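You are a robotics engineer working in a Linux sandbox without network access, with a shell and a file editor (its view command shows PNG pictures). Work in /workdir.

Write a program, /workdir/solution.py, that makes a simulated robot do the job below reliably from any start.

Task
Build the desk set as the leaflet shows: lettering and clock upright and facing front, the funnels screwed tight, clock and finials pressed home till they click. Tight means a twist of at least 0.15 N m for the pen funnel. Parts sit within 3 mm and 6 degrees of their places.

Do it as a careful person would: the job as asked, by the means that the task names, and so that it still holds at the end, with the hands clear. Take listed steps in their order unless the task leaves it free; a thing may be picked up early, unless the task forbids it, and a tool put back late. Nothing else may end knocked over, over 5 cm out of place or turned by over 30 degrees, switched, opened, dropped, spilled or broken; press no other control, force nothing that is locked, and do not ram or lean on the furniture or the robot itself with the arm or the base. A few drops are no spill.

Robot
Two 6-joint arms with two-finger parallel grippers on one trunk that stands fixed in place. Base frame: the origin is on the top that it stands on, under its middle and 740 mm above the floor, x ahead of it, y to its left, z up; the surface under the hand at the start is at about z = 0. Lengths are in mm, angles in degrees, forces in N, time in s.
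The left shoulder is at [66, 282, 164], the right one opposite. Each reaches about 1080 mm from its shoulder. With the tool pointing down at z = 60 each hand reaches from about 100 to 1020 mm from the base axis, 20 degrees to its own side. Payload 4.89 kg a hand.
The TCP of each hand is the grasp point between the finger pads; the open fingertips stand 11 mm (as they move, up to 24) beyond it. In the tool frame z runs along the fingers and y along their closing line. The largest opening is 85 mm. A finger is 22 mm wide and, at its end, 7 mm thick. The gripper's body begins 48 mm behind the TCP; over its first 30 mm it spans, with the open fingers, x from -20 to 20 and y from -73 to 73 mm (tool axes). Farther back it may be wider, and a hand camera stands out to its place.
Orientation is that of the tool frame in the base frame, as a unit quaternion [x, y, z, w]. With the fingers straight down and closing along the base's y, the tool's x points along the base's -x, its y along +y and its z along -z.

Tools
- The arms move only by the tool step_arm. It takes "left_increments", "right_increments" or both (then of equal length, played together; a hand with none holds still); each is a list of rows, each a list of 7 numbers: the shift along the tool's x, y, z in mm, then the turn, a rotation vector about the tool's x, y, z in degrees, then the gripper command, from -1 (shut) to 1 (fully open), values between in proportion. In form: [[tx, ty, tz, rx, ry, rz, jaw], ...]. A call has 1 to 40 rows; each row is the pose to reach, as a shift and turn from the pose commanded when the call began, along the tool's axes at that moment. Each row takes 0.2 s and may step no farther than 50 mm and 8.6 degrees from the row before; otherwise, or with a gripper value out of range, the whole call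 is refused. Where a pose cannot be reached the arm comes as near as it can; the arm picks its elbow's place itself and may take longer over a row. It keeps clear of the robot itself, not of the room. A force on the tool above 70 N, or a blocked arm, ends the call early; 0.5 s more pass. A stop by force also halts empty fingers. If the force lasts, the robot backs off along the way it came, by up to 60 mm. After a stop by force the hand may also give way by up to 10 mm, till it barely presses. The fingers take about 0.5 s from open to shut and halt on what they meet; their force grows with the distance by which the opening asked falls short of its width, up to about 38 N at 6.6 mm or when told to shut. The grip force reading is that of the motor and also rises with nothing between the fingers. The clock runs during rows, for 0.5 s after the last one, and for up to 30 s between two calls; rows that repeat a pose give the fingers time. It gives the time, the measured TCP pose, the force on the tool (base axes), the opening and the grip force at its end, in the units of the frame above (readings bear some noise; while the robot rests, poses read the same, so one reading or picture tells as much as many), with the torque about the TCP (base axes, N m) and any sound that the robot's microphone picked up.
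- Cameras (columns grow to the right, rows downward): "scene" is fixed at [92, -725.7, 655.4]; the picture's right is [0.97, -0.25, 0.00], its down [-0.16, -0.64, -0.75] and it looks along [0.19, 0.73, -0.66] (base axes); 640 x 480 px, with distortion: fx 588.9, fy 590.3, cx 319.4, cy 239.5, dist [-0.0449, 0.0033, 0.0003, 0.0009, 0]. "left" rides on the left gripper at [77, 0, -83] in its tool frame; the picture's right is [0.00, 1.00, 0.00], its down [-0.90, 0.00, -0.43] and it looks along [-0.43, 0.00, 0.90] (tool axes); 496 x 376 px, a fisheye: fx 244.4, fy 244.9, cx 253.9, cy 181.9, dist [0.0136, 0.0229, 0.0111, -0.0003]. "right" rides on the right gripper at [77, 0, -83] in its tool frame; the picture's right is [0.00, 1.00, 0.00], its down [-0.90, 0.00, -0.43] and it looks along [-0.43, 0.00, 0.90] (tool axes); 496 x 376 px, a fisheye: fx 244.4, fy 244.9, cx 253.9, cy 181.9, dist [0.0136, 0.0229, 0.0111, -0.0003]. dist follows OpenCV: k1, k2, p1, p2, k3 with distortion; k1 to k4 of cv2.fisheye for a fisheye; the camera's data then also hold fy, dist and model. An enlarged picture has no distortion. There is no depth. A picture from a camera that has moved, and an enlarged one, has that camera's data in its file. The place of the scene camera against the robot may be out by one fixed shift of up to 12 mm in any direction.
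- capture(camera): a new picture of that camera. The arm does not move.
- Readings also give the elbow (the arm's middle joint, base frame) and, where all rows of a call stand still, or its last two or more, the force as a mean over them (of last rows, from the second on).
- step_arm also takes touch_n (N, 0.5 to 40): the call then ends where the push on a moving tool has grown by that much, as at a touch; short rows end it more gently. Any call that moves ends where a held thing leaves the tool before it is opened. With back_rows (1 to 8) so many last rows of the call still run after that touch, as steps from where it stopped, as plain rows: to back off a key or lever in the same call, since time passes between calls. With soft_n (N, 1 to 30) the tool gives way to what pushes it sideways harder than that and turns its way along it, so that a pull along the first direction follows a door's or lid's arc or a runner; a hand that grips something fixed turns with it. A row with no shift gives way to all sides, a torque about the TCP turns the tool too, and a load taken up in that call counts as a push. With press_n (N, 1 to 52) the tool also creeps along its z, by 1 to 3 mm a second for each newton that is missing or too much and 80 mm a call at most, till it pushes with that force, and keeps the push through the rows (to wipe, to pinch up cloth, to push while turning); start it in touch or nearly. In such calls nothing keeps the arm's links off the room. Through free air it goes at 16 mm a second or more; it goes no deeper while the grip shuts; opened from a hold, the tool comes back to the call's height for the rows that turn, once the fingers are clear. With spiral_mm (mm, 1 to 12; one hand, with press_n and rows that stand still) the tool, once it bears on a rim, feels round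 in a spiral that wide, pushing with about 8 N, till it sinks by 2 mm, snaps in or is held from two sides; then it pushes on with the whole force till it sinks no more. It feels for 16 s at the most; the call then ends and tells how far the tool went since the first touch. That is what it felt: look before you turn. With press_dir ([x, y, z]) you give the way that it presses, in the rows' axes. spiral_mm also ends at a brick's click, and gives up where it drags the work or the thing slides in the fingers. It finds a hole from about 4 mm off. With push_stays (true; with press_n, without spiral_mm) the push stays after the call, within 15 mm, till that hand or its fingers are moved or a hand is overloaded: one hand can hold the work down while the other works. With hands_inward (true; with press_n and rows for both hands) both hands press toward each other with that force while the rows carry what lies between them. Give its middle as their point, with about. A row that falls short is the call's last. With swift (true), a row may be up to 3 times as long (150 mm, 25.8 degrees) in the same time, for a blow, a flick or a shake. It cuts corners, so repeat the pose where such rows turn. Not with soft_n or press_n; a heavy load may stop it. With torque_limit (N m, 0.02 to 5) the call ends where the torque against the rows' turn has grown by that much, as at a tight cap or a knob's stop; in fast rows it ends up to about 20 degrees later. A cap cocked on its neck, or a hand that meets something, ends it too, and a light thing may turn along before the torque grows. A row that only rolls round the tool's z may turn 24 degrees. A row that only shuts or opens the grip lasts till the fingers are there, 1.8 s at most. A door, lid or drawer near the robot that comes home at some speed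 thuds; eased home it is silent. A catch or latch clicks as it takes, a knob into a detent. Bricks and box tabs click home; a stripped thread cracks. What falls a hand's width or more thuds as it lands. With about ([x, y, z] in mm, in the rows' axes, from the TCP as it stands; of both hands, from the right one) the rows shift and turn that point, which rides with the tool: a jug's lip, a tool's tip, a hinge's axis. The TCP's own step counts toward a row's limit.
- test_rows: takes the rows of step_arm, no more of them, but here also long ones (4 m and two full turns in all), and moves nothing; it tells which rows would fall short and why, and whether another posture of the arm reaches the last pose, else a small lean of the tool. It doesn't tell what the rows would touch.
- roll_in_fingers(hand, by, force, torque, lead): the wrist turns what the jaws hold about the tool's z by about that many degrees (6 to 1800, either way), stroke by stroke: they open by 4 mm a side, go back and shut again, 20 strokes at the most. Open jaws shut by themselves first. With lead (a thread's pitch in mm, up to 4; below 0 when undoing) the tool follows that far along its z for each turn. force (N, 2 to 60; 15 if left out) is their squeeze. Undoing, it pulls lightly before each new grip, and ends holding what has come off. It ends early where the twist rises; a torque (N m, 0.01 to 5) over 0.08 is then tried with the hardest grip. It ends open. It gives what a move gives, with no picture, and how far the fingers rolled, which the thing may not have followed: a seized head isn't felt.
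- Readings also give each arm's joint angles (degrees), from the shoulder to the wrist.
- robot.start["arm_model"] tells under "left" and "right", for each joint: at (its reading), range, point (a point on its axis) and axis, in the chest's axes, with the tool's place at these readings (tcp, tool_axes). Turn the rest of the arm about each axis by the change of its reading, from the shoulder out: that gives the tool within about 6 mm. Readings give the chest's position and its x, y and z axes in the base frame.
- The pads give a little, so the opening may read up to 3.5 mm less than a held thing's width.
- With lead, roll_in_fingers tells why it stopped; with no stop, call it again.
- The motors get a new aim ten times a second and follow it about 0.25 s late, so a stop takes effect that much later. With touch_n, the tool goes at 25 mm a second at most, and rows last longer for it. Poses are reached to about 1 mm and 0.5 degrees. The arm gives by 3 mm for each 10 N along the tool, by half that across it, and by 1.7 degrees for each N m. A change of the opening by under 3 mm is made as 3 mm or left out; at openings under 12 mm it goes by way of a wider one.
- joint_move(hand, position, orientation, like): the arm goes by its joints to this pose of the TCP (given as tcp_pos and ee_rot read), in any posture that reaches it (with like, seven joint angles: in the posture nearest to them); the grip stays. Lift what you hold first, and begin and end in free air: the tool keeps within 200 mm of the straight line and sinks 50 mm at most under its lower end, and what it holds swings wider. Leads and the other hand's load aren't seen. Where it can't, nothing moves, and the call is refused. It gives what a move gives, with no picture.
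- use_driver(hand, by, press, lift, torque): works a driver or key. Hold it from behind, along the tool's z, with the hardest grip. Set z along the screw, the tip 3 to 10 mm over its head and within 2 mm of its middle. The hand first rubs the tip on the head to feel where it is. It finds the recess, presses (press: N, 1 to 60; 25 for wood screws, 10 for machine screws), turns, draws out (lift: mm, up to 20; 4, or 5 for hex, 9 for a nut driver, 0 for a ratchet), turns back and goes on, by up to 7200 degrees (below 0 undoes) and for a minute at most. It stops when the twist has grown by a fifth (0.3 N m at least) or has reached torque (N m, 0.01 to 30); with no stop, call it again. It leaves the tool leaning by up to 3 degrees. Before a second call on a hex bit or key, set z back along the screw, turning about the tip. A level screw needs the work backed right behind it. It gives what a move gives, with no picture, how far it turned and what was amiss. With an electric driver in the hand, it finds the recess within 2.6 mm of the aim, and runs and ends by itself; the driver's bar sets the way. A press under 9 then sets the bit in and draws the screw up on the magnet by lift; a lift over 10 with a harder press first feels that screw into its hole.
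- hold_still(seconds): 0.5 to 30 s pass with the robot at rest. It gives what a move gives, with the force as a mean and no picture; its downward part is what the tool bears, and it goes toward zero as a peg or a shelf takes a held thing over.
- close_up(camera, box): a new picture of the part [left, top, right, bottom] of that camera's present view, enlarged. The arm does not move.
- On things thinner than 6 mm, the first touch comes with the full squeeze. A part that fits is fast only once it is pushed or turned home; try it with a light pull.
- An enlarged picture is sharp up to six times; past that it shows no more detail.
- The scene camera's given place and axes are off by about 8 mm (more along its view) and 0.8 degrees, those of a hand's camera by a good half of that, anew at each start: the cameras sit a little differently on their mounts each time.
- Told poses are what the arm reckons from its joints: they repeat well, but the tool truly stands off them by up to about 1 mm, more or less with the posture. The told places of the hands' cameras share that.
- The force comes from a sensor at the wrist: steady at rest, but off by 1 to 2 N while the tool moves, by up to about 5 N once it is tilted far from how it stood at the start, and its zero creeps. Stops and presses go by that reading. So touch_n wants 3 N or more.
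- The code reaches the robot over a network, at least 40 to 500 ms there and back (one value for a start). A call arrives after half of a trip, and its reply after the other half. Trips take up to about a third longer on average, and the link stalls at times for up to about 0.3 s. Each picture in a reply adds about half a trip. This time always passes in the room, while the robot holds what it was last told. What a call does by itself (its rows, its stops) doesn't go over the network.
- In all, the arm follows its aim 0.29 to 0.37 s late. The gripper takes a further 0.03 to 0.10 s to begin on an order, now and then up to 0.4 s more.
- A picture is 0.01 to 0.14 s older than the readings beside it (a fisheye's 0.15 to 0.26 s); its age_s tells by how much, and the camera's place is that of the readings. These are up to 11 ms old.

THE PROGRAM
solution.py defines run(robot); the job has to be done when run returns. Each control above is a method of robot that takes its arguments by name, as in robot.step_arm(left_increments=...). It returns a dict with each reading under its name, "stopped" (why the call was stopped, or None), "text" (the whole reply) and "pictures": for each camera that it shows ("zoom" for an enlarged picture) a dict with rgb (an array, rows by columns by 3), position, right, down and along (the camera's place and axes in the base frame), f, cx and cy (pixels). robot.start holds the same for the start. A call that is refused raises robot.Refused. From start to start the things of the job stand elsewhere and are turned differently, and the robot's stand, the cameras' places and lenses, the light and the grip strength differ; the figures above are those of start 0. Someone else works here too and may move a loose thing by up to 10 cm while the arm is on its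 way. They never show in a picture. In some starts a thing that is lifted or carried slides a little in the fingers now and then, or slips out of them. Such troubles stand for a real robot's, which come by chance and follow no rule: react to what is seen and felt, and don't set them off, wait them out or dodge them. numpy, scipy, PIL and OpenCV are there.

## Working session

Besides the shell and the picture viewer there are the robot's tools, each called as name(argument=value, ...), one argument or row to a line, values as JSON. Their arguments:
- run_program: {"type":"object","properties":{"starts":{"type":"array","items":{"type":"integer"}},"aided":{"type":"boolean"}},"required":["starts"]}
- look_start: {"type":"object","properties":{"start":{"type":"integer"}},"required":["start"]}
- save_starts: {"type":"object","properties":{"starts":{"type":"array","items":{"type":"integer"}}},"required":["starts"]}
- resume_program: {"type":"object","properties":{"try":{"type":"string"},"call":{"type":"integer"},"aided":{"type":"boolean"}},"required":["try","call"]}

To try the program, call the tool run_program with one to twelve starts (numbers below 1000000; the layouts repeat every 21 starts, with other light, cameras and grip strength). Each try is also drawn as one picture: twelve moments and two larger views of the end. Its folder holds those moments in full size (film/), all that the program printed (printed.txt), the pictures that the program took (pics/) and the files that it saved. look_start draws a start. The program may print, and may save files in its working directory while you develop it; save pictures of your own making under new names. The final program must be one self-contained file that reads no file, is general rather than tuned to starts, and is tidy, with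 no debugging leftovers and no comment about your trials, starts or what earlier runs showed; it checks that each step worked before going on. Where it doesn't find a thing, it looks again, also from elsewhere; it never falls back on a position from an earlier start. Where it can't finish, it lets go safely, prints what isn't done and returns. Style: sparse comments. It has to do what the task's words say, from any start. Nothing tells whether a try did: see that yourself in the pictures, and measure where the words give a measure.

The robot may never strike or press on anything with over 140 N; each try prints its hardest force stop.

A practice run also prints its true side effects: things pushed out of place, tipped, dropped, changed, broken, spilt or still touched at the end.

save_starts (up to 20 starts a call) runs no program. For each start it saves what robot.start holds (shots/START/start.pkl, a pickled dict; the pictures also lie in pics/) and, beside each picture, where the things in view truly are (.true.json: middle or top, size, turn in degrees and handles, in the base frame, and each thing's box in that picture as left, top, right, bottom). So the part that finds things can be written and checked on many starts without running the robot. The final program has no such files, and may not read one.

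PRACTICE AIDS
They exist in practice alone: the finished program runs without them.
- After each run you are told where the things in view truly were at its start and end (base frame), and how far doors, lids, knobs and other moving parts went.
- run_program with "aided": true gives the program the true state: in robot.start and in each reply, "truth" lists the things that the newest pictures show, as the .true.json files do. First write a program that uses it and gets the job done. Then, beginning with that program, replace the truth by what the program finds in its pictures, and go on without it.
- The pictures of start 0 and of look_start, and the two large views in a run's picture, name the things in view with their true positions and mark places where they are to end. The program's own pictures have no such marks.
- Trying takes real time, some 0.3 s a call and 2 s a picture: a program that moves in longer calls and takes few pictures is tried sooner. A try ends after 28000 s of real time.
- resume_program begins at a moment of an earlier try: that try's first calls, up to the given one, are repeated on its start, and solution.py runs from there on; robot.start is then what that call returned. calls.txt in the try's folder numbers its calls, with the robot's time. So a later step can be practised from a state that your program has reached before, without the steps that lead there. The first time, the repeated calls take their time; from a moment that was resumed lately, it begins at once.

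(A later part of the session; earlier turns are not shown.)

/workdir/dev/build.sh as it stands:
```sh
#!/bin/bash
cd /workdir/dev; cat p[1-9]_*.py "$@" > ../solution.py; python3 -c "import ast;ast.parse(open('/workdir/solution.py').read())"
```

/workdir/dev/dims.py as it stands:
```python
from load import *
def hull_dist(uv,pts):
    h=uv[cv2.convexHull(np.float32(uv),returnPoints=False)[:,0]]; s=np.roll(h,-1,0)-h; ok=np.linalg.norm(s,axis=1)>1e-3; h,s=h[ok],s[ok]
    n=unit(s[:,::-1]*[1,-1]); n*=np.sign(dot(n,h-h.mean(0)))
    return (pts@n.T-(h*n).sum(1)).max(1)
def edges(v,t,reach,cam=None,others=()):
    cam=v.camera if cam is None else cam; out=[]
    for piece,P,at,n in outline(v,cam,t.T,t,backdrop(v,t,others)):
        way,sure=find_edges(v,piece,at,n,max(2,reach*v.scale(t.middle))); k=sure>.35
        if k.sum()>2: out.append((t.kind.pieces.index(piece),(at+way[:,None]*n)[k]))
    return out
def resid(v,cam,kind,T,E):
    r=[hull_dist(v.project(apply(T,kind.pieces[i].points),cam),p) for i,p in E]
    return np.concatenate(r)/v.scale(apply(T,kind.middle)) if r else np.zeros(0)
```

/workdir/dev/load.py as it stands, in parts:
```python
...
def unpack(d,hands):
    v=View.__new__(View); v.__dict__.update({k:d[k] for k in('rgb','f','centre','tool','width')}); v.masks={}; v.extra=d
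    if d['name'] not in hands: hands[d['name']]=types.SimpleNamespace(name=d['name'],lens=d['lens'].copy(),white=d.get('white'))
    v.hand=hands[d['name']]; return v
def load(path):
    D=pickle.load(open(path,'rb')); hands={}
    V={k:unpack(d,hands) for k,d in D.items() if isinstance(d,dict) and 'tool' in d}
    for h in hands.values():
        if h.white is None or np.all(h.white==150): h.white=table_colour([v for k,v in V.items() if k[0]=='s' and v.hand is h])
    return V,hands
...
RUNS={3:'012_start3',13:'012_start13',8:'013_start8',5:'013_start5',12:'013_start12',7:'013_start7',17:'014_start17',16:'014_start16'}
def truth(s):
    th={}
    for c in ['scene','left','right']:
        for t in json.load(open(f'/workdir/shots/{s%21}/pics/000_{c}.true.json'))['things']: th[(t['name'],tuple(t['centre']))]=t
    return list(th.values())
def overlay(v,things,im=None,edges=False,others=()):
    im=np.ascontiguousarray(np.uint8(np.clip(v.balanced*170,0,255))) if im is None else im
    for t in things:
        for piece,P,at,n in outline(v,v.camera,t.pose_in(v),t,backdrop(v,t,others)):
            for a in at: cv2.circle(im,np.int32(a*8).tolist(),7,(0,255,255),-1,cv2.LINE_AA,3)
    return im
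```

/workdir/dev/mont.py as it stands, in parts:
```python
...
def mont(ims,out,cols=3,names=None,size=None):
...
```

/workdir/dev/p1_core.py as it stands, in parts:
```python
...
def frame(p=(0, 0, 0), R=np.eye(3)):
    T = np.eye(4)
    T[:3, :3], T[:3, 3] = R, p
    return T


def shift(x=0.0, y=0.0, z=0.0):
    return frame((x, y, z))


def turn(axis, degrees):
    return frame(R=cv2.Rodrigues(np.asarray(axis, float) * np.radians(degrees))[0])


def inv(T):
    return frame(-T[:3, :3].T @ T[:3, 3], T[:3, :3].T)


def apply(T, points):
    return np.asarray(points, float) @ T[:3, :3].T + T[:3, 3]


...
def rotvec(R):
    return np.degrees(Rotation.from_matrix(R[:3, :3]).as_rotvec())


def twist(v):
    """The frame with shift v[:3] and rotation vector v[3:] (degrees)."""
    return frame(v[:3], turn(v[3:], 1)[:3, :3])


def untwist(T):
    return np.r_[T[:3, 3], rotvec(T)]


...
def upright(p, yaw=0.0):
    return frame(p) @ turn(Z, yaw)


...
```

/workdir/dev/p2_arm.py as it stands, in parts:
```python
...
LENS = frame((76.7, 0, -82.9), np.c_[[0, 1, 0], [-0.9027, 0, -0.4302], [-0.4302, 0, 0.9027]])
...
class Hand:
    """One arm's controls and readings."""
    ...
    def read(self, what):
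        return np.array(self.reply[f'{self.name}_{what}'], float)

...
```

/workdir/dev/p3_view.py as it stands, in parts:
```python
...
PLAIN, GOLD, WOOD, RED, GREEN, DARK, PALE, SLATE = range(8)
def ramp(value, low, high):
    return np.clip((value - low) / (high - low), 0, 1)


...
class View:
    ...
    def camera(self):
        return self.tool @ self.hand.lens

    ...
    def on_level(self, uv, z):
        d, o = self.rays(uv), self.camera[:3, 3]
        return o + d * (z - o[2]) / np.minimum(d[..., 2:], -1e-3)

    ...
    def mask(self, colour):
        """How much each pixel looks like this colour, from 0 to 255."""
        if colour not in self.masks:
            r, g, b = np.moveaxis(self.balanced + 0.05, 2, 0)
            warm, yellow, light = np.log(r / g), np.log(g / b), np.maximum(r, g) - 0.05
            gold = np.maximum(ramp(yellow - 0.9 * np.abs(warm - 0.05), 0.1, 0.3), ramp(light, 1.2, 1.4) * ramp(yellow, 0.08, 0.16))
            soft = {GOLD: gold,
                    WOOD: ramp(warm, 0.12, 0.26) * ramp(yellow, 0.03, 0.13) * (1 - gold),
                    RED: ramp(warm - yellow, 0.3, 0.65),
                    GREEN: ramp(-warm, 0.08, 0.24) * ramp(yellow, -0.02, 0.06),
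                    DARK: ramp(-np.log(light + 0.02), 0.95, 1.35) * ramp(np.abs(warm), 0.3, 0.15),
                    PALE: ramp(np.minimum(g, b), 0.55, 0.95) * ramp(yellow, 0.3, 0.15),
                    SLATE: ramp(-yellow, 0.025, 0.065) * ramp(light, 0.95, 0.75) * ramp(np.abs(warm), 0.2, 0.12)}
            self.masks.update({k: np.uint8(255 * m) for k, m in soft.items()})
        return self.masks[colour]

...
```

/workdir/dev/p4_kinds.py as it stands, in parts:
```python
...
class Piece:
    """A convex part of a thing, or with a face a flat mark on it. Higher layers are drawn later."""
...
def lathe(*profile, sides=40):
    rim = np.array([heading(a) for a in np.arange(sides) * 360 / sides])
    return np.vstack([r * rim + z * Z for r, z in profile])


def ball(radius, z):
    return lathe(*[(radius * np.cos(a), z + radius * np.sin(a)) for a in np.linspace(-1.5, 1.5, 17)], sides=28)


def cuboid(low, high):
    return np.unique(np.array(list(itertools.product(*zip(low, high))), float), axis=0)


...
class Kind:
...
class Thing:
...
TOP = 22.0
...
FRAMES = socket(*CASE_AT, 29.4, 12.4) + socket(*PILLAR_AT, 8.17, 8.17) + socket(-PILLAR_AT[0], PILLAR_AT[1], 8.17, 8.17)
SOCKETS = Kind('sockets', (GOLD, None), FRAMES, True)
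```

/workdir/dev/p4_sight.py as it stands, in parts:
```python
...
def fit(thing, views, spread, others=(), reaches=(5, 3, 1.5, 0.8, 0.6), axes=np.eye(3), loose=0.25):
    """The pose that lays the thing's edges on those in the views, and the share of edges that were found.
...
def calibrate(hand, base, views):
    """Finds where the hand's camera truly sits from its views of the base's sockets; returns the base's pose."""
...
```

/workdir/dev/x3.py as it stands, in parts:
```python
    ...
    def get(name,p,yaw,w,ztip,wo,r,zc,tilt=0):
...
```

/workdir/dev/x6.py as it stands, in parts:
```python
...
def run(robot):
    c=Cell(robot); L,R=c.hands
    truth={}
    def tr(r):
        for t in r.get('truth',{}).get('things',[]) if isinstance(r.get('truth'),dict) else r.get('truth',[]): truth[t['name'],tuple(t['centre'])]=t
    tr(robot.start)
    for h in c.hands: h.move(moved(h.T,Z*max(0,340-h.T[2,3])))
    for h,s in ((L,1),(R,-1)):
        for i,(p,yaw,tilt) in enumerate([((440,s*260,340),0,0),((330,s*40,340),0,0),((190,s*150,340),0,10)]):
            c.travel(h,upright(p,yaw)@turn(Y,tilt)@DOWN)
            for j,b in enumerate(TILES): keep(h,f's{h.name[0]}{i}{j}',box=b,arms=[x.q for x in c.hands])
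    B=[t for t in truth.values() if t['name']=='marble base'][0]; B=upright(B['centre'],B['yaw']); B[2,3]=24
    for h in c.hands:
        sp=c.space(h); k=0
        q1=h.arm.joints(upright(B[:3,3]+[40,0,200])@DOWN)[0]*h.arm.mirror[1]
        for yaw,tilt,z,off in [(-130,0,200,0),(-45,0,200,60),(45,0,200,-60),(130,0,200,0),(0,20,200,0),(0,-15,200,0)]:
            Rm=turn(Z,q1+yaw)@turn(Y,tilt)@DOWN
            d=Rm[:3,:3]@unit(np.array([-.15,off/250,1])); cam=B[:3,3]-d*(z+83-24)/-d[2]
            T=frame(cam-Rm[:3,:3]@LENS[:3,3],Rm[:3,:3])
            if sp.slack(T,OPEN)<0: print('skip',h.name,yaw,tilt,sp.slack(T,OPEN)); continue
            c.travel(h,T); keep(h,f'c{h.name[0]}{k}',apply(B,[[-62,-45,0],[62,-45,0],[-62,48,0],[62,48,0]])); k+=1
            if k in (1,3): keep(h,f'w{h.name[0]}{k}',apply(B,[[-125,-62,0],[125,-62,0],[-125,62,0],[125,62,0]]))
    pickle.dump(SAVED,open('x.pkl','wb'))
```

```bash
cd /workdir && cat >> dev/dims.py <<'E'
def old_views():
    st=pickle.load(open('/workdir/shots/3/start.pkl','rb')); rb=types.SimpleNamespace(start=st)
    V,H=load('runs/012_start3/x.pkl'); L=pickle.load(open('runs/012_start3/lens.pkl','rb')); out={}
    hs={n:Hand(rb,n) for n in('left','right')}; mount={}
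    for n,h in hs.items():
        p=st['pictures'][n]; told=frame(p['position'],Rotation.from_matrix(np.c_[p['right'],p['down'],p['along']]).as_matrix()); mount[n]=inv(h.T)@told; H[n].lens=L[n]
    for f in('runs/004_start3/x1.pkl','runs/006_start3/x.pkl'):
        for k,p in pickle.load(open(f,'rb')).items():
            n=p.get('hand') or ('right' if k in('board','finl','fin','fun','ros','fun2') else 'left')
            told=frame(p['position'],Rotation.from_matrix(np.c_[p['right'],p['down'],p['along']]).as_matrix())
            out[k]=unpack(dict(rgb=p['rgb'],f=p['f'],centre=np.array([p['cx'],p['cy']]),tool=told@inv(mount[n]),width=85,name=n),H)
    return out,V,H
E
cat dev/x1.py | tail -32; cat dev/x3.py | tail -25; cat > /tmp/t.py <<'E'
from dims import *
O,V,H=old_views(); print(list(pickle.load(open('runs/006_start3/x.pkl','rb'))['clocka']))
mont([O[k].rgb for k in ['clockown','clocka','clockb','penown','pena','penb','pillara','pillarb','signa','rosettea','rosetteb','pil2a']],'pics/a.png',cols=4,size=450)
E
./py /tmp/t.py
```

```text
        s.go(h,p,R)
    def zoom(s,h,target,size,name):
        p,R=s.pose(h); Ct=np.c_[[0,1,0],[-.9032,0,-.4293],[-.4293,0,.9032]]
        c=Ct.T@(R.inv().apply(np.array(target)-p)-CAM_P); th=np.arctan2(np.hypot(c[0],c[1]),c[2])
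        uv=np.array([253.9,181.9])+244.4*th*c[:2]/np.hypot(c[0],c[1]); k=max(244.4*size/2/np.linalg.norm(c),20)
        box=[int(max(0,uv[0]-k)),int(max(0,uv[1]-k)),int(min(496,uv[0]+k)),int(min(376,uv[1]+k))]
        t=time.time()
        r=s.robot.close_up(camera=h,box=box); z=r['pictures']['zoom']; print(name,box,r['text'],z['f'],z['cx'],z['cy'],z['rgb'].shape,round(time.time()-t,1))
        s.saved[name]=z
def down(yaw): return Rot.from_euler('z',yaw,degrees=True)*Rot.from_quat([0,1,0,0])
def run(robot):
    x=X(robot)
    print(robot.start['truth'] if 'truth' in robot.start else None)
    x.go('right',[450,-420,330],down(0))
    print(x.r['text']); print(x.r.keys())
    for nm,yaw,p in [('a',0,[150,232,130]),('b',90,[198,180,130]),('c',-90,[198,285,130])]:
        x.go('left',[p[0],p[1],260],down(yaw)); x.go('left',p,down(yaw))
        x.zoom('left',[202,260,62],70,'pil1'+nm); x.zoom('left',[194,204,62],70,'pil2'+nm); x.zoom('left',[272,222,45],110,'sign'+nm)
        x.go('left',[p[0],p[1],260],down(yaw))
    x.go('left',[300,222,220],down(0)); x.zoom('left',[347,210,80],200,'pens')
    x.go('left',[300,68,220],down(0))
    x.go('left',[290,68,80],down(0)); x.zoom('left',[271,67,22],120,'case')
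    x.go('left',[405,68,70],down(0)); x.zoom('left',[386,68,10],70,'clock')
    x.go('left',[420,68,35],down(0)); x.zoom('left',[386,68,10],70,'clock2')
    x.go('left',[290,68,120],down(0))
    x.go('left',[200,-31,120],down(0)); x.zoom('left',[135,-31,20],260,'base'); x.zoom('left',[110,-31,20],90,'base2'); x.zoom('left',[165,14,20],50,'base3');x.zoom('left',[115,60,25],50,'base4')
    x.go('left',[450,300,300],down(0))
    x.go('right',[330,-235,200],down(0)); x.zoom('right',[314,-235,10],220,'board')
    x.go('right',[270,-235,60],down(0)); x.zoom('right',[259,-210,19],45,'finl'); x.zoom('right',[244,-263,25],45,'fin')
    x.go('right',[270,-235,130],down(0)); x.go('right',[400,-235,120],down(0));x.zoom('right',[384,-207,42],80,'fun')
    x.go('right',[440,-121,120],down(0));x.go('right',[440,-121,40],down(0));x.zoom('right',[448,-121,5],50,'ros');x.zoom('right',[384,-207,42],90,'fun2')
    pickle.dump(x.saved,open('x1.pkl','wb'))
    cam=frame((330,-150,290),np.c_[[-1,0,0],[0,0,1],[0,1,0]]) 
    cam=frame((450,-250,330),np.c_[[-1,0,0],[0,0,1],[0,1,0]])
    Tr=cam@inv(LENS); print(Tr,R.arm.joints(Tr))
    jgo(R,Tr)
    def side(name,T,c,r):
        jgo(L,T); keep(R,name,ball(c,r),other=L.T.copy(),w=L.width)
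    for w in (85,20):
        L.jaws(w)
        side(f'g{w}a',upright((450,80,280),0)@DOWN,(450,80,345),110)
        side(f'g{w}b',upright((450,80,280),90)@DOWN,(450,80,345),110)
    def get(name,p,yaw,w,ztip,wo,r,zc,tilt=0):
        G=upright(p,yaw)@DOWN; G[2,3]=ztip+tip(w)
        jgo(L,moved(G,Z*(260-G[2,3])),wo); L.move(moved(G,Z*25)); print(L.move(G,touch_n=8)); L.jaws(0); print(name,L.width,L.read('grasp_force'),L.read('force'))
        L.move(moved(G,Z*(260-G[2,3]))); print(L.width,L.read('force'))
        keep(L,name+'own',ball(apply(L.T,[0,0,G[2,3]-zc]),r))
        H=upright((450,-20,330+G[2,3]-zc),0)@DOWN
        side(name+'a',H,(450,-20,330),r)
        side(name+'b',H@turn(Z,-90),(450,-20,330),r)
        jgo(L,moved(G,Z*(260-G[2,3]))); L.move(moved(G,Z*20)); print(L.move(moved(G,Z*.3),touch_n=6)); L.jaws(wo); L.move(moved(G,Z*(260-G[2,3])))
    get('clock',(386,68,0),0,45,11,60,30,9)
    get('pen',(350,237,0),-8,9,120,25,85,81)
    get('pillar',(202,260,0),-8,14,62,28,38,51)
    get('sign',(272,222,0),82,2,48,16,52,41)
    get('rosette',(448,-121,0),0,32,1.5,50,24,5)
    pickle.dump(SAVED,open('x.pkl','wb'))Traceback (most recent call last):
  File "/tmp/t.py", line 2, in <module>
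    O,V,H=old_views(); print(list(pickle.load(open('runs/006_start3/x.pkl','rb'))['clocka']))
          ~~~~~~~~~^^
  File "/workdir/dev/dims.py", line 24, in old_views
    told=frame(p['position'],Rotation.from_matrix(np.c_[p['right'],p['down'],p['along']]).as_matrix())
               ~^^^^^^^^^^^^
KeyError: 'position'
```

View /workdir/pics/a.png

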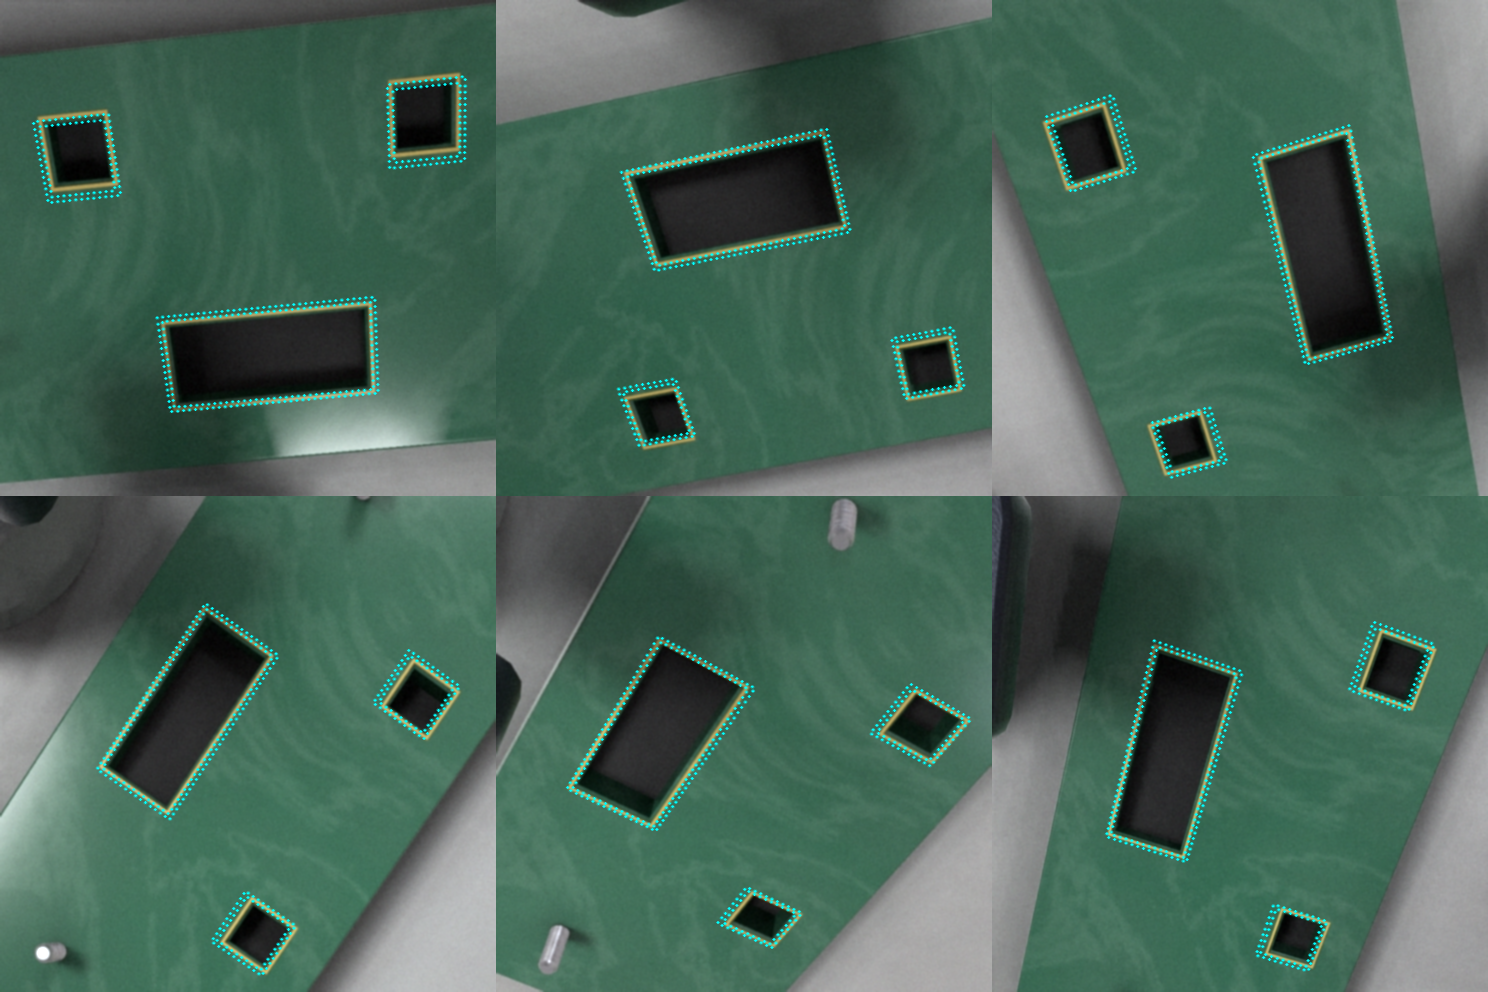

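```bash
cd /workdir && python3 - <<'E'
import pickle
p=pickle.load(open('runs/006_start3/x.pkl','rb'))['clocka']; print({k:(v if k!='rgb' else 0) for k,v in p.items()})
s=open('dev/dims.py').read()
s=s.replace("""            n=p.get('hand')""","""            if 'position' not in p:
                out['x'+k]=unpack(dict(p,name='left' if 'own' in k else 'right',width=85),H); continue
            n=p.get('hand')""")
open('dev/dims.py','w').write(s)
E
cat > /tmp/t.py <<'E'
from dims import *
O,V,H=old_views()
mont([O['x'+k].rgb for k in ['clockown','clocka','penown','pena','pillara','pillarb','signown','rosettea']],'pics/c.png',cols=4,size=496)
E
./py /tmp/t.py
```

```text
{'rgb': 0, 'f': 1660.5, 'centre': array([254.2, 247. ]), 'tool': array([[ 3.30452090e-04, -9.99999943e-01,  7.48052485e-05,
         4.50050820e+02],
       [-4.30675156e-01, -7.48052485e-05,  9.02507011e-01,
        -1.42183554e+02],
       [-9.02506954e-01, -3.30452090e-04, -4.30675156e-01,
         3.63485834e+02],
       [ 0.00000000e+00,  0.00000000e+00,  0.00000000e+00,
         1.00000000e+00]]), 'told': array([[-9.99997740e-01, -1.60139318e-03, -1.39839405e-03,
         4.51200000e+02],
       [-1.40159403e-03,  1.99887149e-03,  9.99997020e-01,
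        -2.50500000e+02],
       [-1.59859319e-03,  9.99996720e-01, -2.00111147e-03,
         3.30500000e+02],
       [ 0.00000000e+00,  0.00000000e+00,  0.00000000e+00,
         1.00000000e+00]]), 'width': 85.2, 'name': 'right', 'meas': array([[ 1.95017552e-03, -9.99998000e-01,  4.44039964e-04,
         4.50100000e+02],
       [-4.32938965e-01, -4.44039964e-04,  9.01423128e-01,
        -1.42200000e+02],
       [-9.01421128e-01, -1.95017552e-03, -4.32938965e-01,
         3.63400000e+02],
       [ 0.00000000e+00,  0.00000000e+00,  0.00000000e+00,
         1.00000000e+00]]), 'other': array([[-9.99999993e-01, -1.19724618e-04,  1.15133661e-16,
         4.50017959e+02],
       [-1.19724618e-04,  9.99999993e-01,  6.89216680e-21,
        -1.99461239e+01],
       [-1.15133661e-16, -6.89216680e-21, -1.00000000e+00,
         3.53776780e+02],
       [ 0.00000000e+00,  0.00000000e+00,  0.00000000e+00,
         1.00000000e+00]]), 'w': 44.8}
```

View /workdir/pics/c.png

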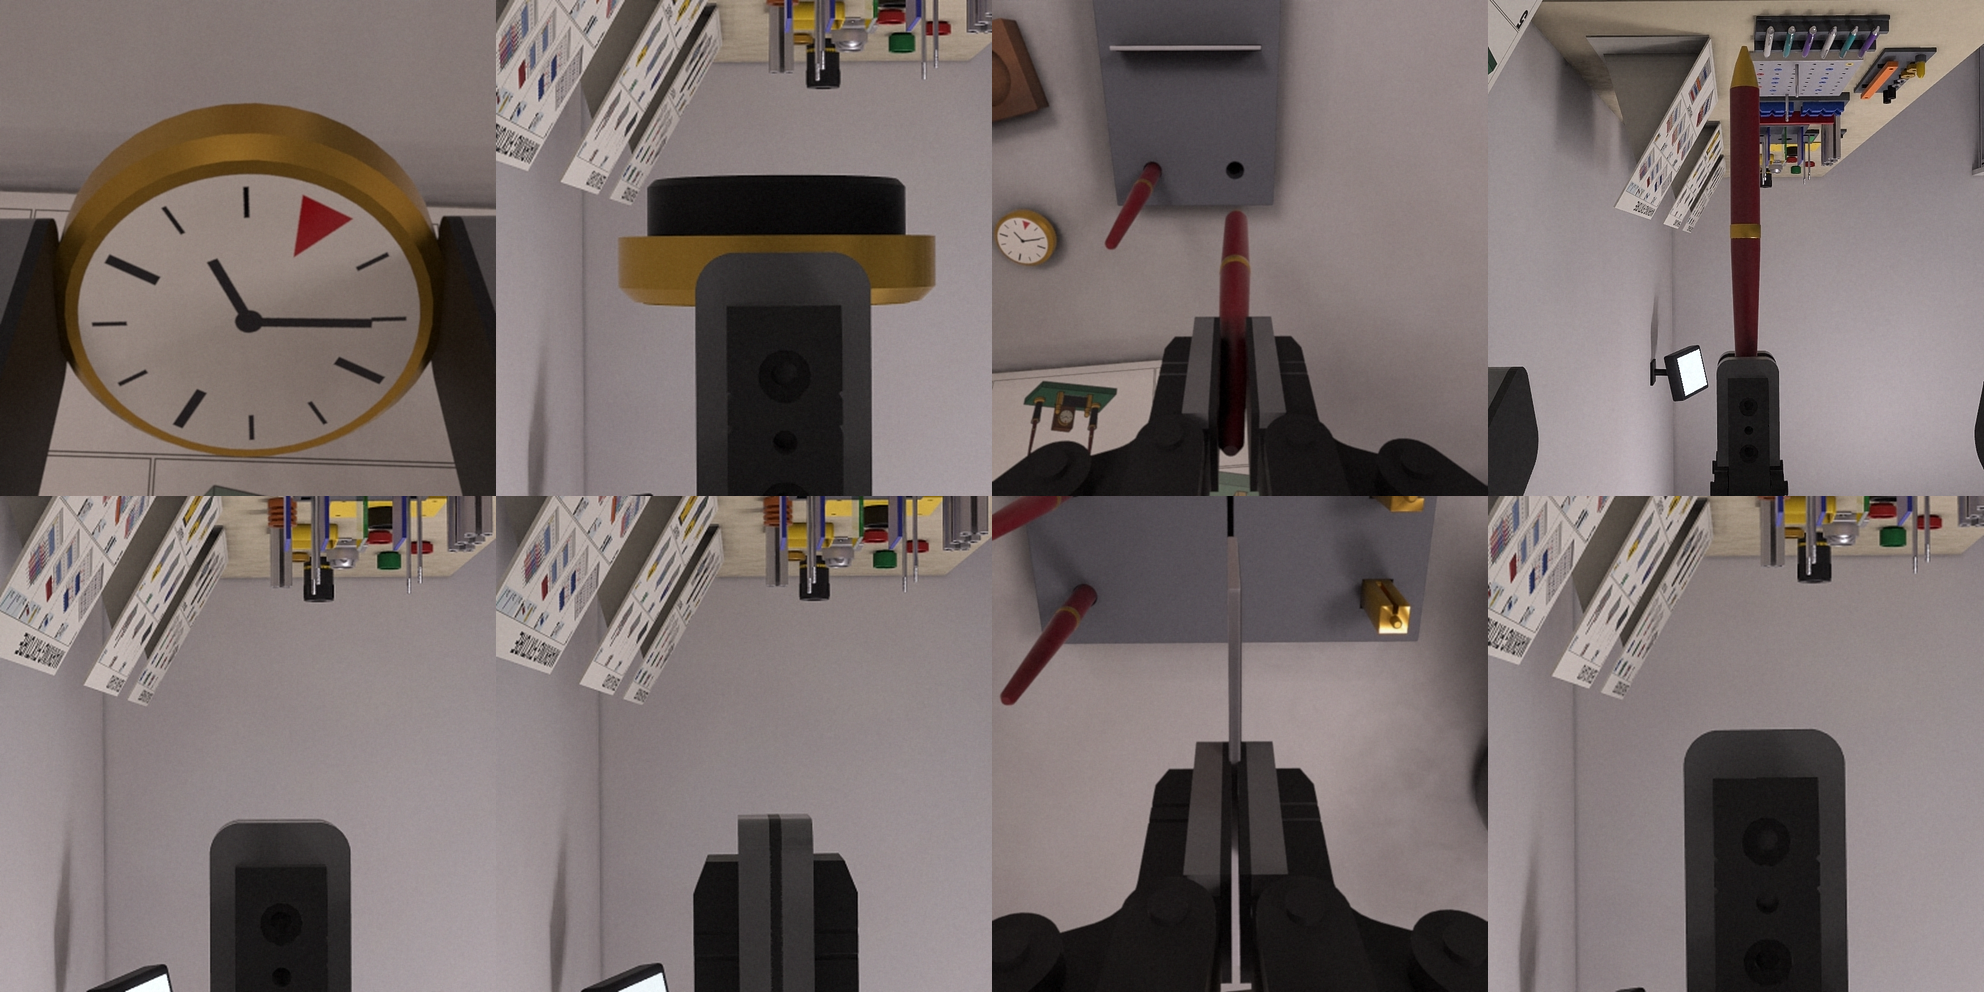

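```bash
cd /workdir && cat > /tmp/t.py <<'E'
from dims import *
O,V,H=old_views(); ims=[]
def disc(r,z): return lathe((r,z))
def measure(name,mk,d,sd,insts,reach=(4,3,2,1,.6,.5),spread=(3,3,.6,.3,.3,5)):
    d0=np.array(d,float); d=d0.copy(); sd=np.array(sd,float)
    items=[(v,T,sunk,sp if sp else spread) for vs,T,sunk,sp in insts for v in vs]
    Ts=[fit(Thing(mk(d),T,sunk),[v],sp,reaches=(6,4,3,2))[0] for v,T,sunk,sp in items]
    for r in reach:
        E=[edges(v,Thing(mk(d),T,sunk),r) for (v,_,sunk,_),T in zip(items,Ts)]
        def poses(x): return [frame(T[:3,3]+e[:3])@turn(e[3:],1)@frame(R=T[:3,:3]) for T,e in zip(Ts,x[len(d):].reshape(-1,6))]
        def f(x):
            K=mk(x[:len(d)]); P=poses(x)
            rr=np.concatenate([resid(v,v.camera,K,T,e) for (v,*_),T,e in zip(items,P,E)]); rr=rr/np.sqrt(1+(rr/(r*.4))**2)
            pr=[np.r_[T[:3,3]-T0[:3,3],rotvec(T@inv(T0))]/sp for T,(_,T0,_,sp) in zip(P,items)]
            return np.concatenate([rr/.15,(x[:len(d)]-d0)/sd]+pr)
        x=least_squares(f,np.r_[d,np.zeros(6*len(Ts))]+1e-3,max_nfev=8,diff_step=None,x_scale=1).x; d=x[:len(d)]; Ts=poses(x)
    print(name,d); 
    for T,(v,T0,sunk,_) in zip(Ts,items): print('    ',T[:3,3],rotvec(T@inv(T0)))
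    v,_,sunk,_=items[0]; ims.append(overlay(v,[Thing(mk(d),Ts[0],sunk)]))
    return d,Ts
FRONT=turn(X,90)
measure('stud',lambda d:Kind('b',(GREEN,None),[Piece(PLAIN,lathe((d[2],TOP),(d[2],d[3]-d[4]),(d[2]-d[4],d[3]))+[sg*d[0],d[1],0],3,against=GREEN) for sg in(-1,1)]+FRAMES,True),[92,17,3,39,1],[5,5,1,.5,1],[([O['base'],V['wr1'],V['wr3'],V['cl3'],V['cl4']],upright((135,-31,0),86.4),-50,None)],reach=(7,5,3,2,1,.6))
measure('case',lambda d:Kind('c',(WOOD,None),[Piece(WOOD,cuboid((-d[0],-11,0),(d[0],11,d[1]))),Piece(PLAIN,apply(shift(0,-11,d[2])@FRONT,disc(d[3],0)),1,-Y)]),[28,88,58,18.7],[.05,.5,3,2],[([O['case']],upright((271,67,11),5)@turn(X,-90)@shift(z=-44),-50,(3,3,1.5,.3,.3,5))])
measure('clock',lambda d:Kind('c',(GOLD,None),[Piece(GOLD,lathe((d[0],d[1]),(d[0],d[2]),(d[3],17))),Piece(PLAIN,disc(d[4],d[5]),1,Z,against=GOLD),Piece(RED,[[0,d[6],d[5]],[d[8],d[7],d[5]],[-d[8],d[7],d[5]]],2,Z)]),[22.5,8,15,21,19.5,17,10.5,17.5,3],[.02,1,1,1,1,.3,2,2,1],[([O['clock'],O['clock2']],upright((386,68,0),61),-50,(3,3,1.5,.3,.3,9))],reach=(2,1.5,1,.6,.5))
measure('pillar',lambda d:Kind('c',(GOLD,None),[Piece(GOLD,cuboid((-d[0],-d[0],0),(d[0],d[0],d[1]))),Piece(GOLD,lathe((d[2],d[1]),(d[2],58-d[3]),(d[4],58)),2)]),[7,50,2.5,2,1.5],[.3,3,1,1,1],[([O['pil1b'],O['pil1a'],O['pil1c']],upright((202,260,22),-98),36,None),([O['pil2b'],O['pil2a'],O['pil2c']],upright((194,204,22),172),36,None)])
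measure('finial',lambda d:Kind('c',(GOLD,None),[Piece(GOLD,lathe((d[0],0),(d[0],d[1]),(d[2],d[3]))),Piece(GOLD,ball(d[4],d[5]))]),[8,8.5,4,12,7.2,17.8],[.02,1,1,1,1,1],[([O['finl']],upright((259,-210,19),22)@turn(X,95)@shift(z=-12.5),-50,(3,3,1,5,5,25)),([O['fin']],upright((244,-263,12)),-50,(3,3,1.5,.3,.3,9))])
measure('rosette',lambda d:Kind('c',(GOLD,None),[Piece(GOLD,lathe((d[0],0),(d[0],d[1]),(d[2],8),(8,9))),Piece(PLAIN,disc(d[3],d[4]),1,Z)]),[16,4,12,3.4,9],[.02,1,1,1,1],[([O['ros']],upright((448,-121,0)),-50,(3,3,1.5,.3,.3,9))],reach=(1.5,1,.6,.5))
measure('funnel',lambda d:Kind('c',(GOLD,DARK),[Piece(DARK,lathe((d[0],0),(d[1],d[2]))),Piece(GOLD,lathe((d[3],d[2]),(d[3],60)),1),Piece(PLAIN,disc(d[4],60),2,Z,against=GOLD)]),[8,11,55,12,10],[2,1,2,.02,1],[([O['fun2'],O['fun']],upright((384,-207,12)),-50,(3,3,1.5,1,1,9))])
mont(ims,'pics/a.png',cols=4)
E
time ./py /tmp/t.py
```

```text
stud [88.17 17.92  2.96 38.99  4.93]
     [133.1  -33.55  -0.3 ] [ 0.55  0.5  -0.3 ]
     [134.8  -30.6   -0.75] [-0.05  0.24 -0.19]
     [134.69 -30.92  -0.6 ] [-0.11  0.02  0.14]
     [134.68 -32.11  -0.54] [-0.12 -0.13 -0.09]
     [134.23 -31.2   -0.38] [ 0.18  0.04 -0.12]
case [27.77 93.26 62.77 21.52]
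     [279.95  19.8    1.63] [-0.36  0.23 -0.06]
clock [22.5  13.91 14.31 20.83 19.06 16.56  9.92 17.14  3.03]
     [387.2   66.91   0.61] [-0.06  0.02 -0.33]
     [386.78  66.85  -0.05] [-0.09  0.1  -0.36]
pillar [ 6.72 52.04  2.82  1.79  1.61]
     [202.54 257.48  21.95] [ 0.02 -0.02  0.81]
     [200.71 258.45  22.91] [-0.15 -0.03 -0.78]
     [202.95 259.37  21.58] [-0.03 -0.29  0.87]
     [194.34 203.04  21.61] [0.03 0.21 1.37]
     [193.41 203.53  22.4 ] [0.04 0.01 0.46]
     [194.68 204.13  21.8 ] [-0.03 -0.05  0.37]
finial [ 8.    7.14  4.92 12.53  7.86 16.51]
     [ 253.51 -200.56   21.14] [-4.08  2.66  0.88]
     [ 244.7  -263.27   10.99] [ 0.2  -0.05  5.73]
rosette [16.    6.02 12.    3.46  9.02]
     [ 448.73 -120.26   -1.01] [ 0.08 -0.08  2.47]
funnel [ 9.24 11.47 55.24 12.01 10.18]
     [ 384.23 -205.35   12.51] [0.02 0.08 8.07]
     [ 385.43 -207.54   14.53] [ 0.13 -0.5  -0.68]
real	0m12.050s
user	0m19.357s
sys	0m0.140s
```

View /workdir/pics/a.png

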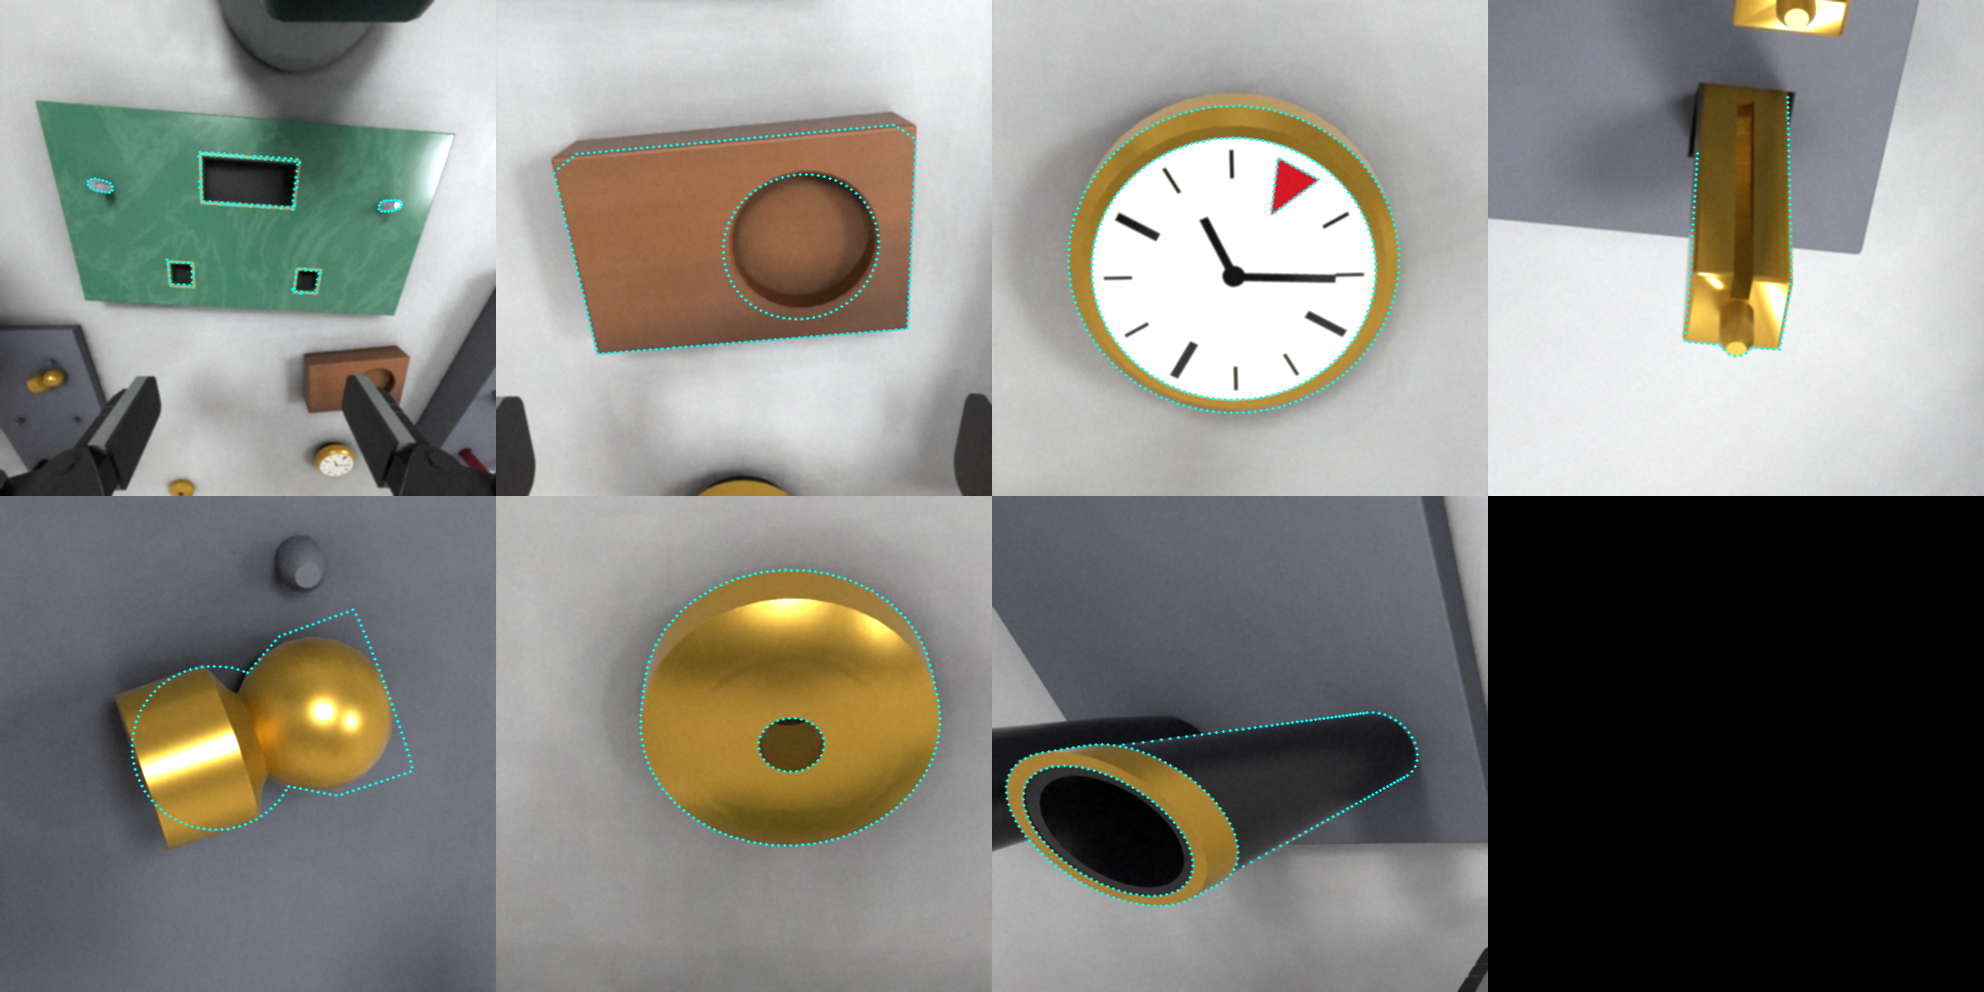

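```bash
cd /workdir && python3 - <<'E'
s=open('/workdir/dev/p3_view.py').read()
s=s.replace("""            gold = np.maximum(ramp(yellow - 0.9 * np.abs(warm - 0.05), 0.1, 0.3), ramp(light, 1.2, 1.4) * ramp(yellow, 0.08, 0.16))
""","""            gold = ramp(yellow - 1.3 * np.maximum(np.abs(warm - 0.07) - 0.07, 0), 0.07, 0.22)
""")
open('/workdir/dev/p3_view.py','w').write(s)
E
dev/build.sh; cat > /tmp/t2.py <<'E'
from dims import *
corners = np.vstack([p.points for p in FRAMES[::2]])
for s in RUNS:
  V,H=load(f'runs/{RUNS[s]}/x.pkl'); tb=[t for t in truth(s) if t['name']=='marble base'][0]; B0=upright(tb['centre'][:2]+[0],tb['yaw'])
  for h in H.values():
    vs=[v for k,v in V.items() if k[0] in 'cw' and v.hand is h]
    B=calibrate(h,Thing(SOCKETS,B0),[v for k,v in V.items() if k[0]=='c' and v.hand is h]); L0=h.lens
    K=Kind('b',(GREEN,None),FRAMES,True)
    Ts=[fit(Thing(K,B),[v],[2,2,2,1,1,1],reaches=(2,1,.6))[0] for v in vs]
    E=[edges(v,Thing(K,T),.6) for v,T in zip(vs,Ts)]; f0=[v.f for v in vs]; c0=[v.centre.copy() for v in vs]
    out=[]
    for sf in (1e-6,.02):
        sp=np.r_[50,50,.7,.15,.15,10,4,4,4,.5,.5,.5,sf,np.tile([.15,.15,.15,.06,.06,.06],len(vs))]
        def f(x):
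            r=[]
            for v,e,off,ff in zip(vs,E,x[13:].reshape(-1,6),f0):
                v.f=ff*(1+x[12]); rr=resid(v,v.tool@twist(off)@LENS@twist(x[6:12]),K,B0@twist(x[:6]),e); r.append(rr/np.sqrt(1+(rr/.2)**2)/.15)
            return np.concatenate(r+[x/sp])
        x0=np.r_[untwist(inv(B0)@B),untwist(inv(LENS)@L0),0,np.zeros(6*len(vs))]
        o=least_squares(f,x0,max_nfev=8); x=o.x
        print(s,h.name,'B',x[2:5],'lens',x[6:12],'f%',round(100*x[12],2),'cost',round(o.cost,1),'nuis',round(np.sum((x[13:]/sp[13:])**2),1))
E
./py /tmp/t2.py
```

```text
3 left B [ 0.21 -0.06  0.07] lens [-0.27  1.01  7.26  0.25  0.15  0.31] f% -0.0 cost 369.7 nuis 50.4
3 left B [-0.06 -0.01  0.08] lens [-0.62  0.75  7.57  0.21  0.25  0.33] f% -0.05 cost 354.8 nuis 46.4
3 right B [-0.1  -0.24 -0.12] lens [-4.57 -0.29 -4.19 -0.25  0.45  0.24] f% 0.0 cost 375.4 nuis 64.6
3 right B [-0.78 -0.18 -0.18] lens [-4.27 -0.56 -5.28 -0.23  0.32  0.4 ] f% 0.66 cost 293.5 nuis 64.9
13 left B [-0.66 -0.26  0.  ] lens [-0.29  0.57 -6.19  0.1  -0.06 -0.17] f% -0.0 cost 208.8 nuis 23.9
13 left B [-0.68 -0.26 -0.  ] lens [-0.3   0.57 -5.93  0.1  -0.06 -0.16] f% -0.1 cost 208.9 nuis 23.0
13 right B [ 0.05 -0.26 -0.12] lens [ 0.03  0.57 -2.45 -0.15 -0.09 -0.01] f% 0.0 cost 253.0 nuis 20.1
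13 right B [-0.11 -0.27 -0.11] lens [ 0.03  0.48 -2.59 -0.15 -0.08 -0.02] f% 0.12 cost 265.6 nuis 20.7
8 left B [ 0.24 -0.14 -0.07] lens [ 0.85 -0.94 -1.38  0.67 -0.13 -0.11] f% -0.0 cost 305.2 nuis 22.3
8 left B [-0.2  -0.1  -0.08] lens [ 0.88 -1.03 -0.59  0.68 -0.17 -0.  ] f% -0.13 cost 229.6 nuis 26.9
8 right B [ 0.41 -0.08 -0.02] lens [ 1.84 -1.21  1.38 -0.03 -0.62  0.39] f% 0.0 cost 239.6 nuis 25.6
8 right B [ 0.43 -0.08 -0.01] lens [ 1.85 -1.23  1.15 -0.04 -0.62  0.39] f% 0.09 cost 239.8 nuis 26.0
5 left B [-0.16 -0.19  0.02] lens [ 2.24  2.33 -7.29 -0.2  -0.24 -0.07] f% 0.0 cost 271.7 nuis 14.3
5 left B [-0.12 -0.19  0.02] lens [ 2.28  2.32 -7.85 -0.2  -0.24 -0.08] f% 0.21 cost 271.1 nuis 16.1
5 right B [ 0.17 -0.19 -0.08] lens [-0.3  -3.04 -9.45 -0.44 -0.27  0.67] f% -0.0 cost 240.6 nuis 10.4
5 right B [ 0.17 -0.19 -0.08] lens [-0.3  -3.04 -9.44 -0.44 -0.27  0.67] f% -0.0 cost 240.6 nuis 10.4
12 left B [ 0.54 -0.08  0.1 ] lens [ 0.24 -5.   -4.31 -0.25 -0.27  0.29] f% 0.0 cost 361.6 nuis 91.2
12 left B [ 0.57 -0.11  0.06] lens [ 0.25 -4.99 -4.94 -0.25 -0.28  0.33] f% 0.25 cost 350.1 nuis 81.0
12 right B [ 0.86 -0.23 -0.05] lens [-3.13  0.28  1.54 -0.39  0.12  0.64] f% 0.0 cost 463.7 nuis 41.3
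12 right B [ 1.1  -0.22  0.07] lens [-3.01  0.3   0.82 -0.42  0.16  0.43] f% 0.22 cost 435.8 nuis 43.5
7 left B [ 0.5  -0.15 -0.01] lens [ 3.06  1.1  -5.82  0.3   0.03 -0.53] f% 0.0 cost 212.9 nuis 11.9
7 left B [ 0.5  -0.15 -0.01] lens [ 3.07  1.1  -5.83  0.3   0.03 -0.53] f% 0.0 cost 212.9 nuis 11.9
7 right B [ 0.87 -0.09  0.05] lens [-2.1   4.22  1.43  0.08  0.02  0.15] f% 0.0 cost 240.3 nuis 24.3
7 right B [ 0.87 -0.09  0.05] lens [-2.1   4.23  1.44  0.08  0.02  0.16] f% 0.0 cost 240.3 nuis 24.4
17 left B [-0.93 -0.37  0.02] lens [-0.51  0.34  1.33  0.51 -0.47 -0.01] f% 0.0 cost 264.3 nuis 30.2
17 left B [-0.99 -0.34  0.06] lens [-0.66  0.3   1.23  0.52 -0.51  0.19] f% 0.08 cost 403.2 nuis 28.2
17 right B [ 0.26 -0.14 -0.06] lens [ 3.02 -3.22  4.32 -0.15  0.38 -0.52] f% 0.0 cost 207.5 nuis 7.4
17 right B [ 0.22 -0.14 -0.05] lens [ 3.03 -3.23  4.11 -0.14  0.38 -0.53] f% 0.11 cost 207.3 nuis 7.3
16 left B [ 0.45 -0.05  0.1 ] lens [-3.83  1.56 -2.57  0.02 -0.49 -0.42] f% -0.0 cost 247.5 nuis 47.5
16 left B [ 0.46 -0.05  0.1 ] lens [-3.82  1.56 -2.5   0.02 -0.5  -0.41] f% -0.03 cost 247.7 nuis 47.0
16 right B [-0.12 -0.22  0.03] lens [3.2  0.52 3.24 0.18 0.44 0.6 ] f% 0.0 cost 355.0 nuis 21.6
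16 right B [-0.1  -0.15 -0.  ] lens [3.29 0.44 1.34 0.17 0.42 0.59] f% 0.78 cost 364.8 nuis 25.1
```

```bash
cd /workdir && ./py - <<'E'
from dims import *
O,V,H=old_views(); v=O['case']
P=v.on_level([[57,160],[420,126],[412,328],[102,353]],22); print(P,np.linalg.norm(P-np.roll(P,1,0),axis=1), v.camera[:3,3],v.f,v.rgb.shape)
print(v.on_level([[80,141],[396,112]],0))
print(v.on_level([[235,238],[383,233],[310,171],[306,307]],22))
E
```

```text
[[247.19  20.98  22.  ]
 [239.46 107.1   22.  ]
 [293.75 111.97  22.  ]
 [301.49  25.5   22.  ]] [54.49 86.47 54.5  86.81] [217.65  66.56 155.83] 556.3 (496, 496, 3)
[[246.84  20.59   0.  ]
 [239.36 106.8    0.  ]]
[[267.19  63.41  22.  ]
 [265.96 101.12  22.  ]
 [250.01  81.8   22.  ]
 [287.11  82.4   22.  ]]
```

```bash
cd /workdir && sed -i 's/WOOD: ramp(warm, 0.12, 0.26) \* ramp(yellow, 0.03, 0.13)/WOOD: ramp(warm, 0.06, 0.17) * ramp(yellow, 0.01, 0.08)/' dev/p3_view.py && dev/build.sh && python3 - <<'E'
s=open('/tmp/t.py').read()
s=s.replace("upright((259,-210,19),22)@turn(X,95)","upright((259,-210,19),22)@turn(X,-95)").replace("[28,88,58,18.7],[.05,.5,3,2]","[27.5,88,58,18.7],[1,1,3,2]").replace("[92,17,3,39,1],[5,5,1,.5,1]","[88,18,3,39,1],[5,5,1,.5,.3]").replace("reach=(7,5,3,2,1,.6)","reach=(2,1,.6)")
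s=s.replace("([O['base'],V['wr1']","([V['wr1']").replace("-50,(3,3,1.5,.3,.3,5))])\nmeasure('clock'","-50,(3,3,.3,.3,.3,5))])\nmeasure('clock'")
s=s.replace("mont(ims","""measure('finial',lambda d:Kind('c',(GOLD,None),[Piece(GOLD,lathe((d[0],0),(d[0],d[1]),(d[2],d[3]))),Piece(GOLD,ball(d[4],d[5]))]),[8,8.5,4,12,7.2,17.8],[1,1,1,1,1,1],[([O['finl']],upright((259,-210,19),22)@turn(X,-95)@shift(z=-12.5),-50,(3,3,.5,5,5,25))])
mont(ims""")
open('/tmp/t.py','w').write(s)
E
./py /tmp/t.py
```

```text
stud [88.21 18.    2.93 38.68  1.17]
     [134.99 -30.58  -1.29] [ 0.12  0.14 -0.13]
     [134.93 -30.86  -1.97] [ 0.08 -0.31  0.08]
     [134.68 -32.11  -0.54] [-0.1  -0.11 -0.08]
     [134.23 -31.19  -0.36] [ 0.17  0.06 -0.13]
case [27.6  87.19 59.47 18.44]
     [274.18  22.69  10.96] [-0.3  -0.07 -0.03]
clock [22.5   7.49 14.76 21.   19.04 17.05  9.9  17.12  3.03]
     [387.19  66.91   0.19] [-0.07 -0.05 -0.36]
     [386.77  66.85  -0.5 ] [-0.1   0.03 -0.39]
pillar [ 6.84 51.84  2.76  1.82  1.54]
     [202.95 257.37  22.09] [-0.02 -0.36 -0.01]
     [201.83 258.71  21.87] [-0.1  -0.05 -0.  ]
     [202.43 259.79  22.17] [ 0.06  0.14 -0.19]
     [195.01 202.39  22.37] [-0.07 -0.38  0.2 ]
     [193.9  203.48  21.95] [0.04 0.01 0.09]
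     [194.71 203.91  21.61] [-0.08 -0.18  1.09]
finial [ 8.    8.85  3.61 11.33  7.43 17.37]
     [ 263.29 -222.38   19.09] [-0.83  6.04 -3.2 ]
     [ 244.47 -263.14   11.72] [ 0.1  -0.14  0.4 ]
rosette [16.    6.01 12.    3.46  9.01]
     [ 448.72 -120.26   -0.99] [ 0.07 -0.08  2.46]
funnel [ 9.2  11.57 55.24 12.01 10.18]
     [ 384.23 -205.37   12.5 ] [ 0.    0.07 -8.85]
     [ 385.31 -207.37   14.53] [ 0.28 -0.38  1.94]
finial [ 7.93  8.78  3.59 11.28  7.37 17.23]
     [ 262.75 -222.51   20.08] [ 1.07  1.01 -2.79]
```

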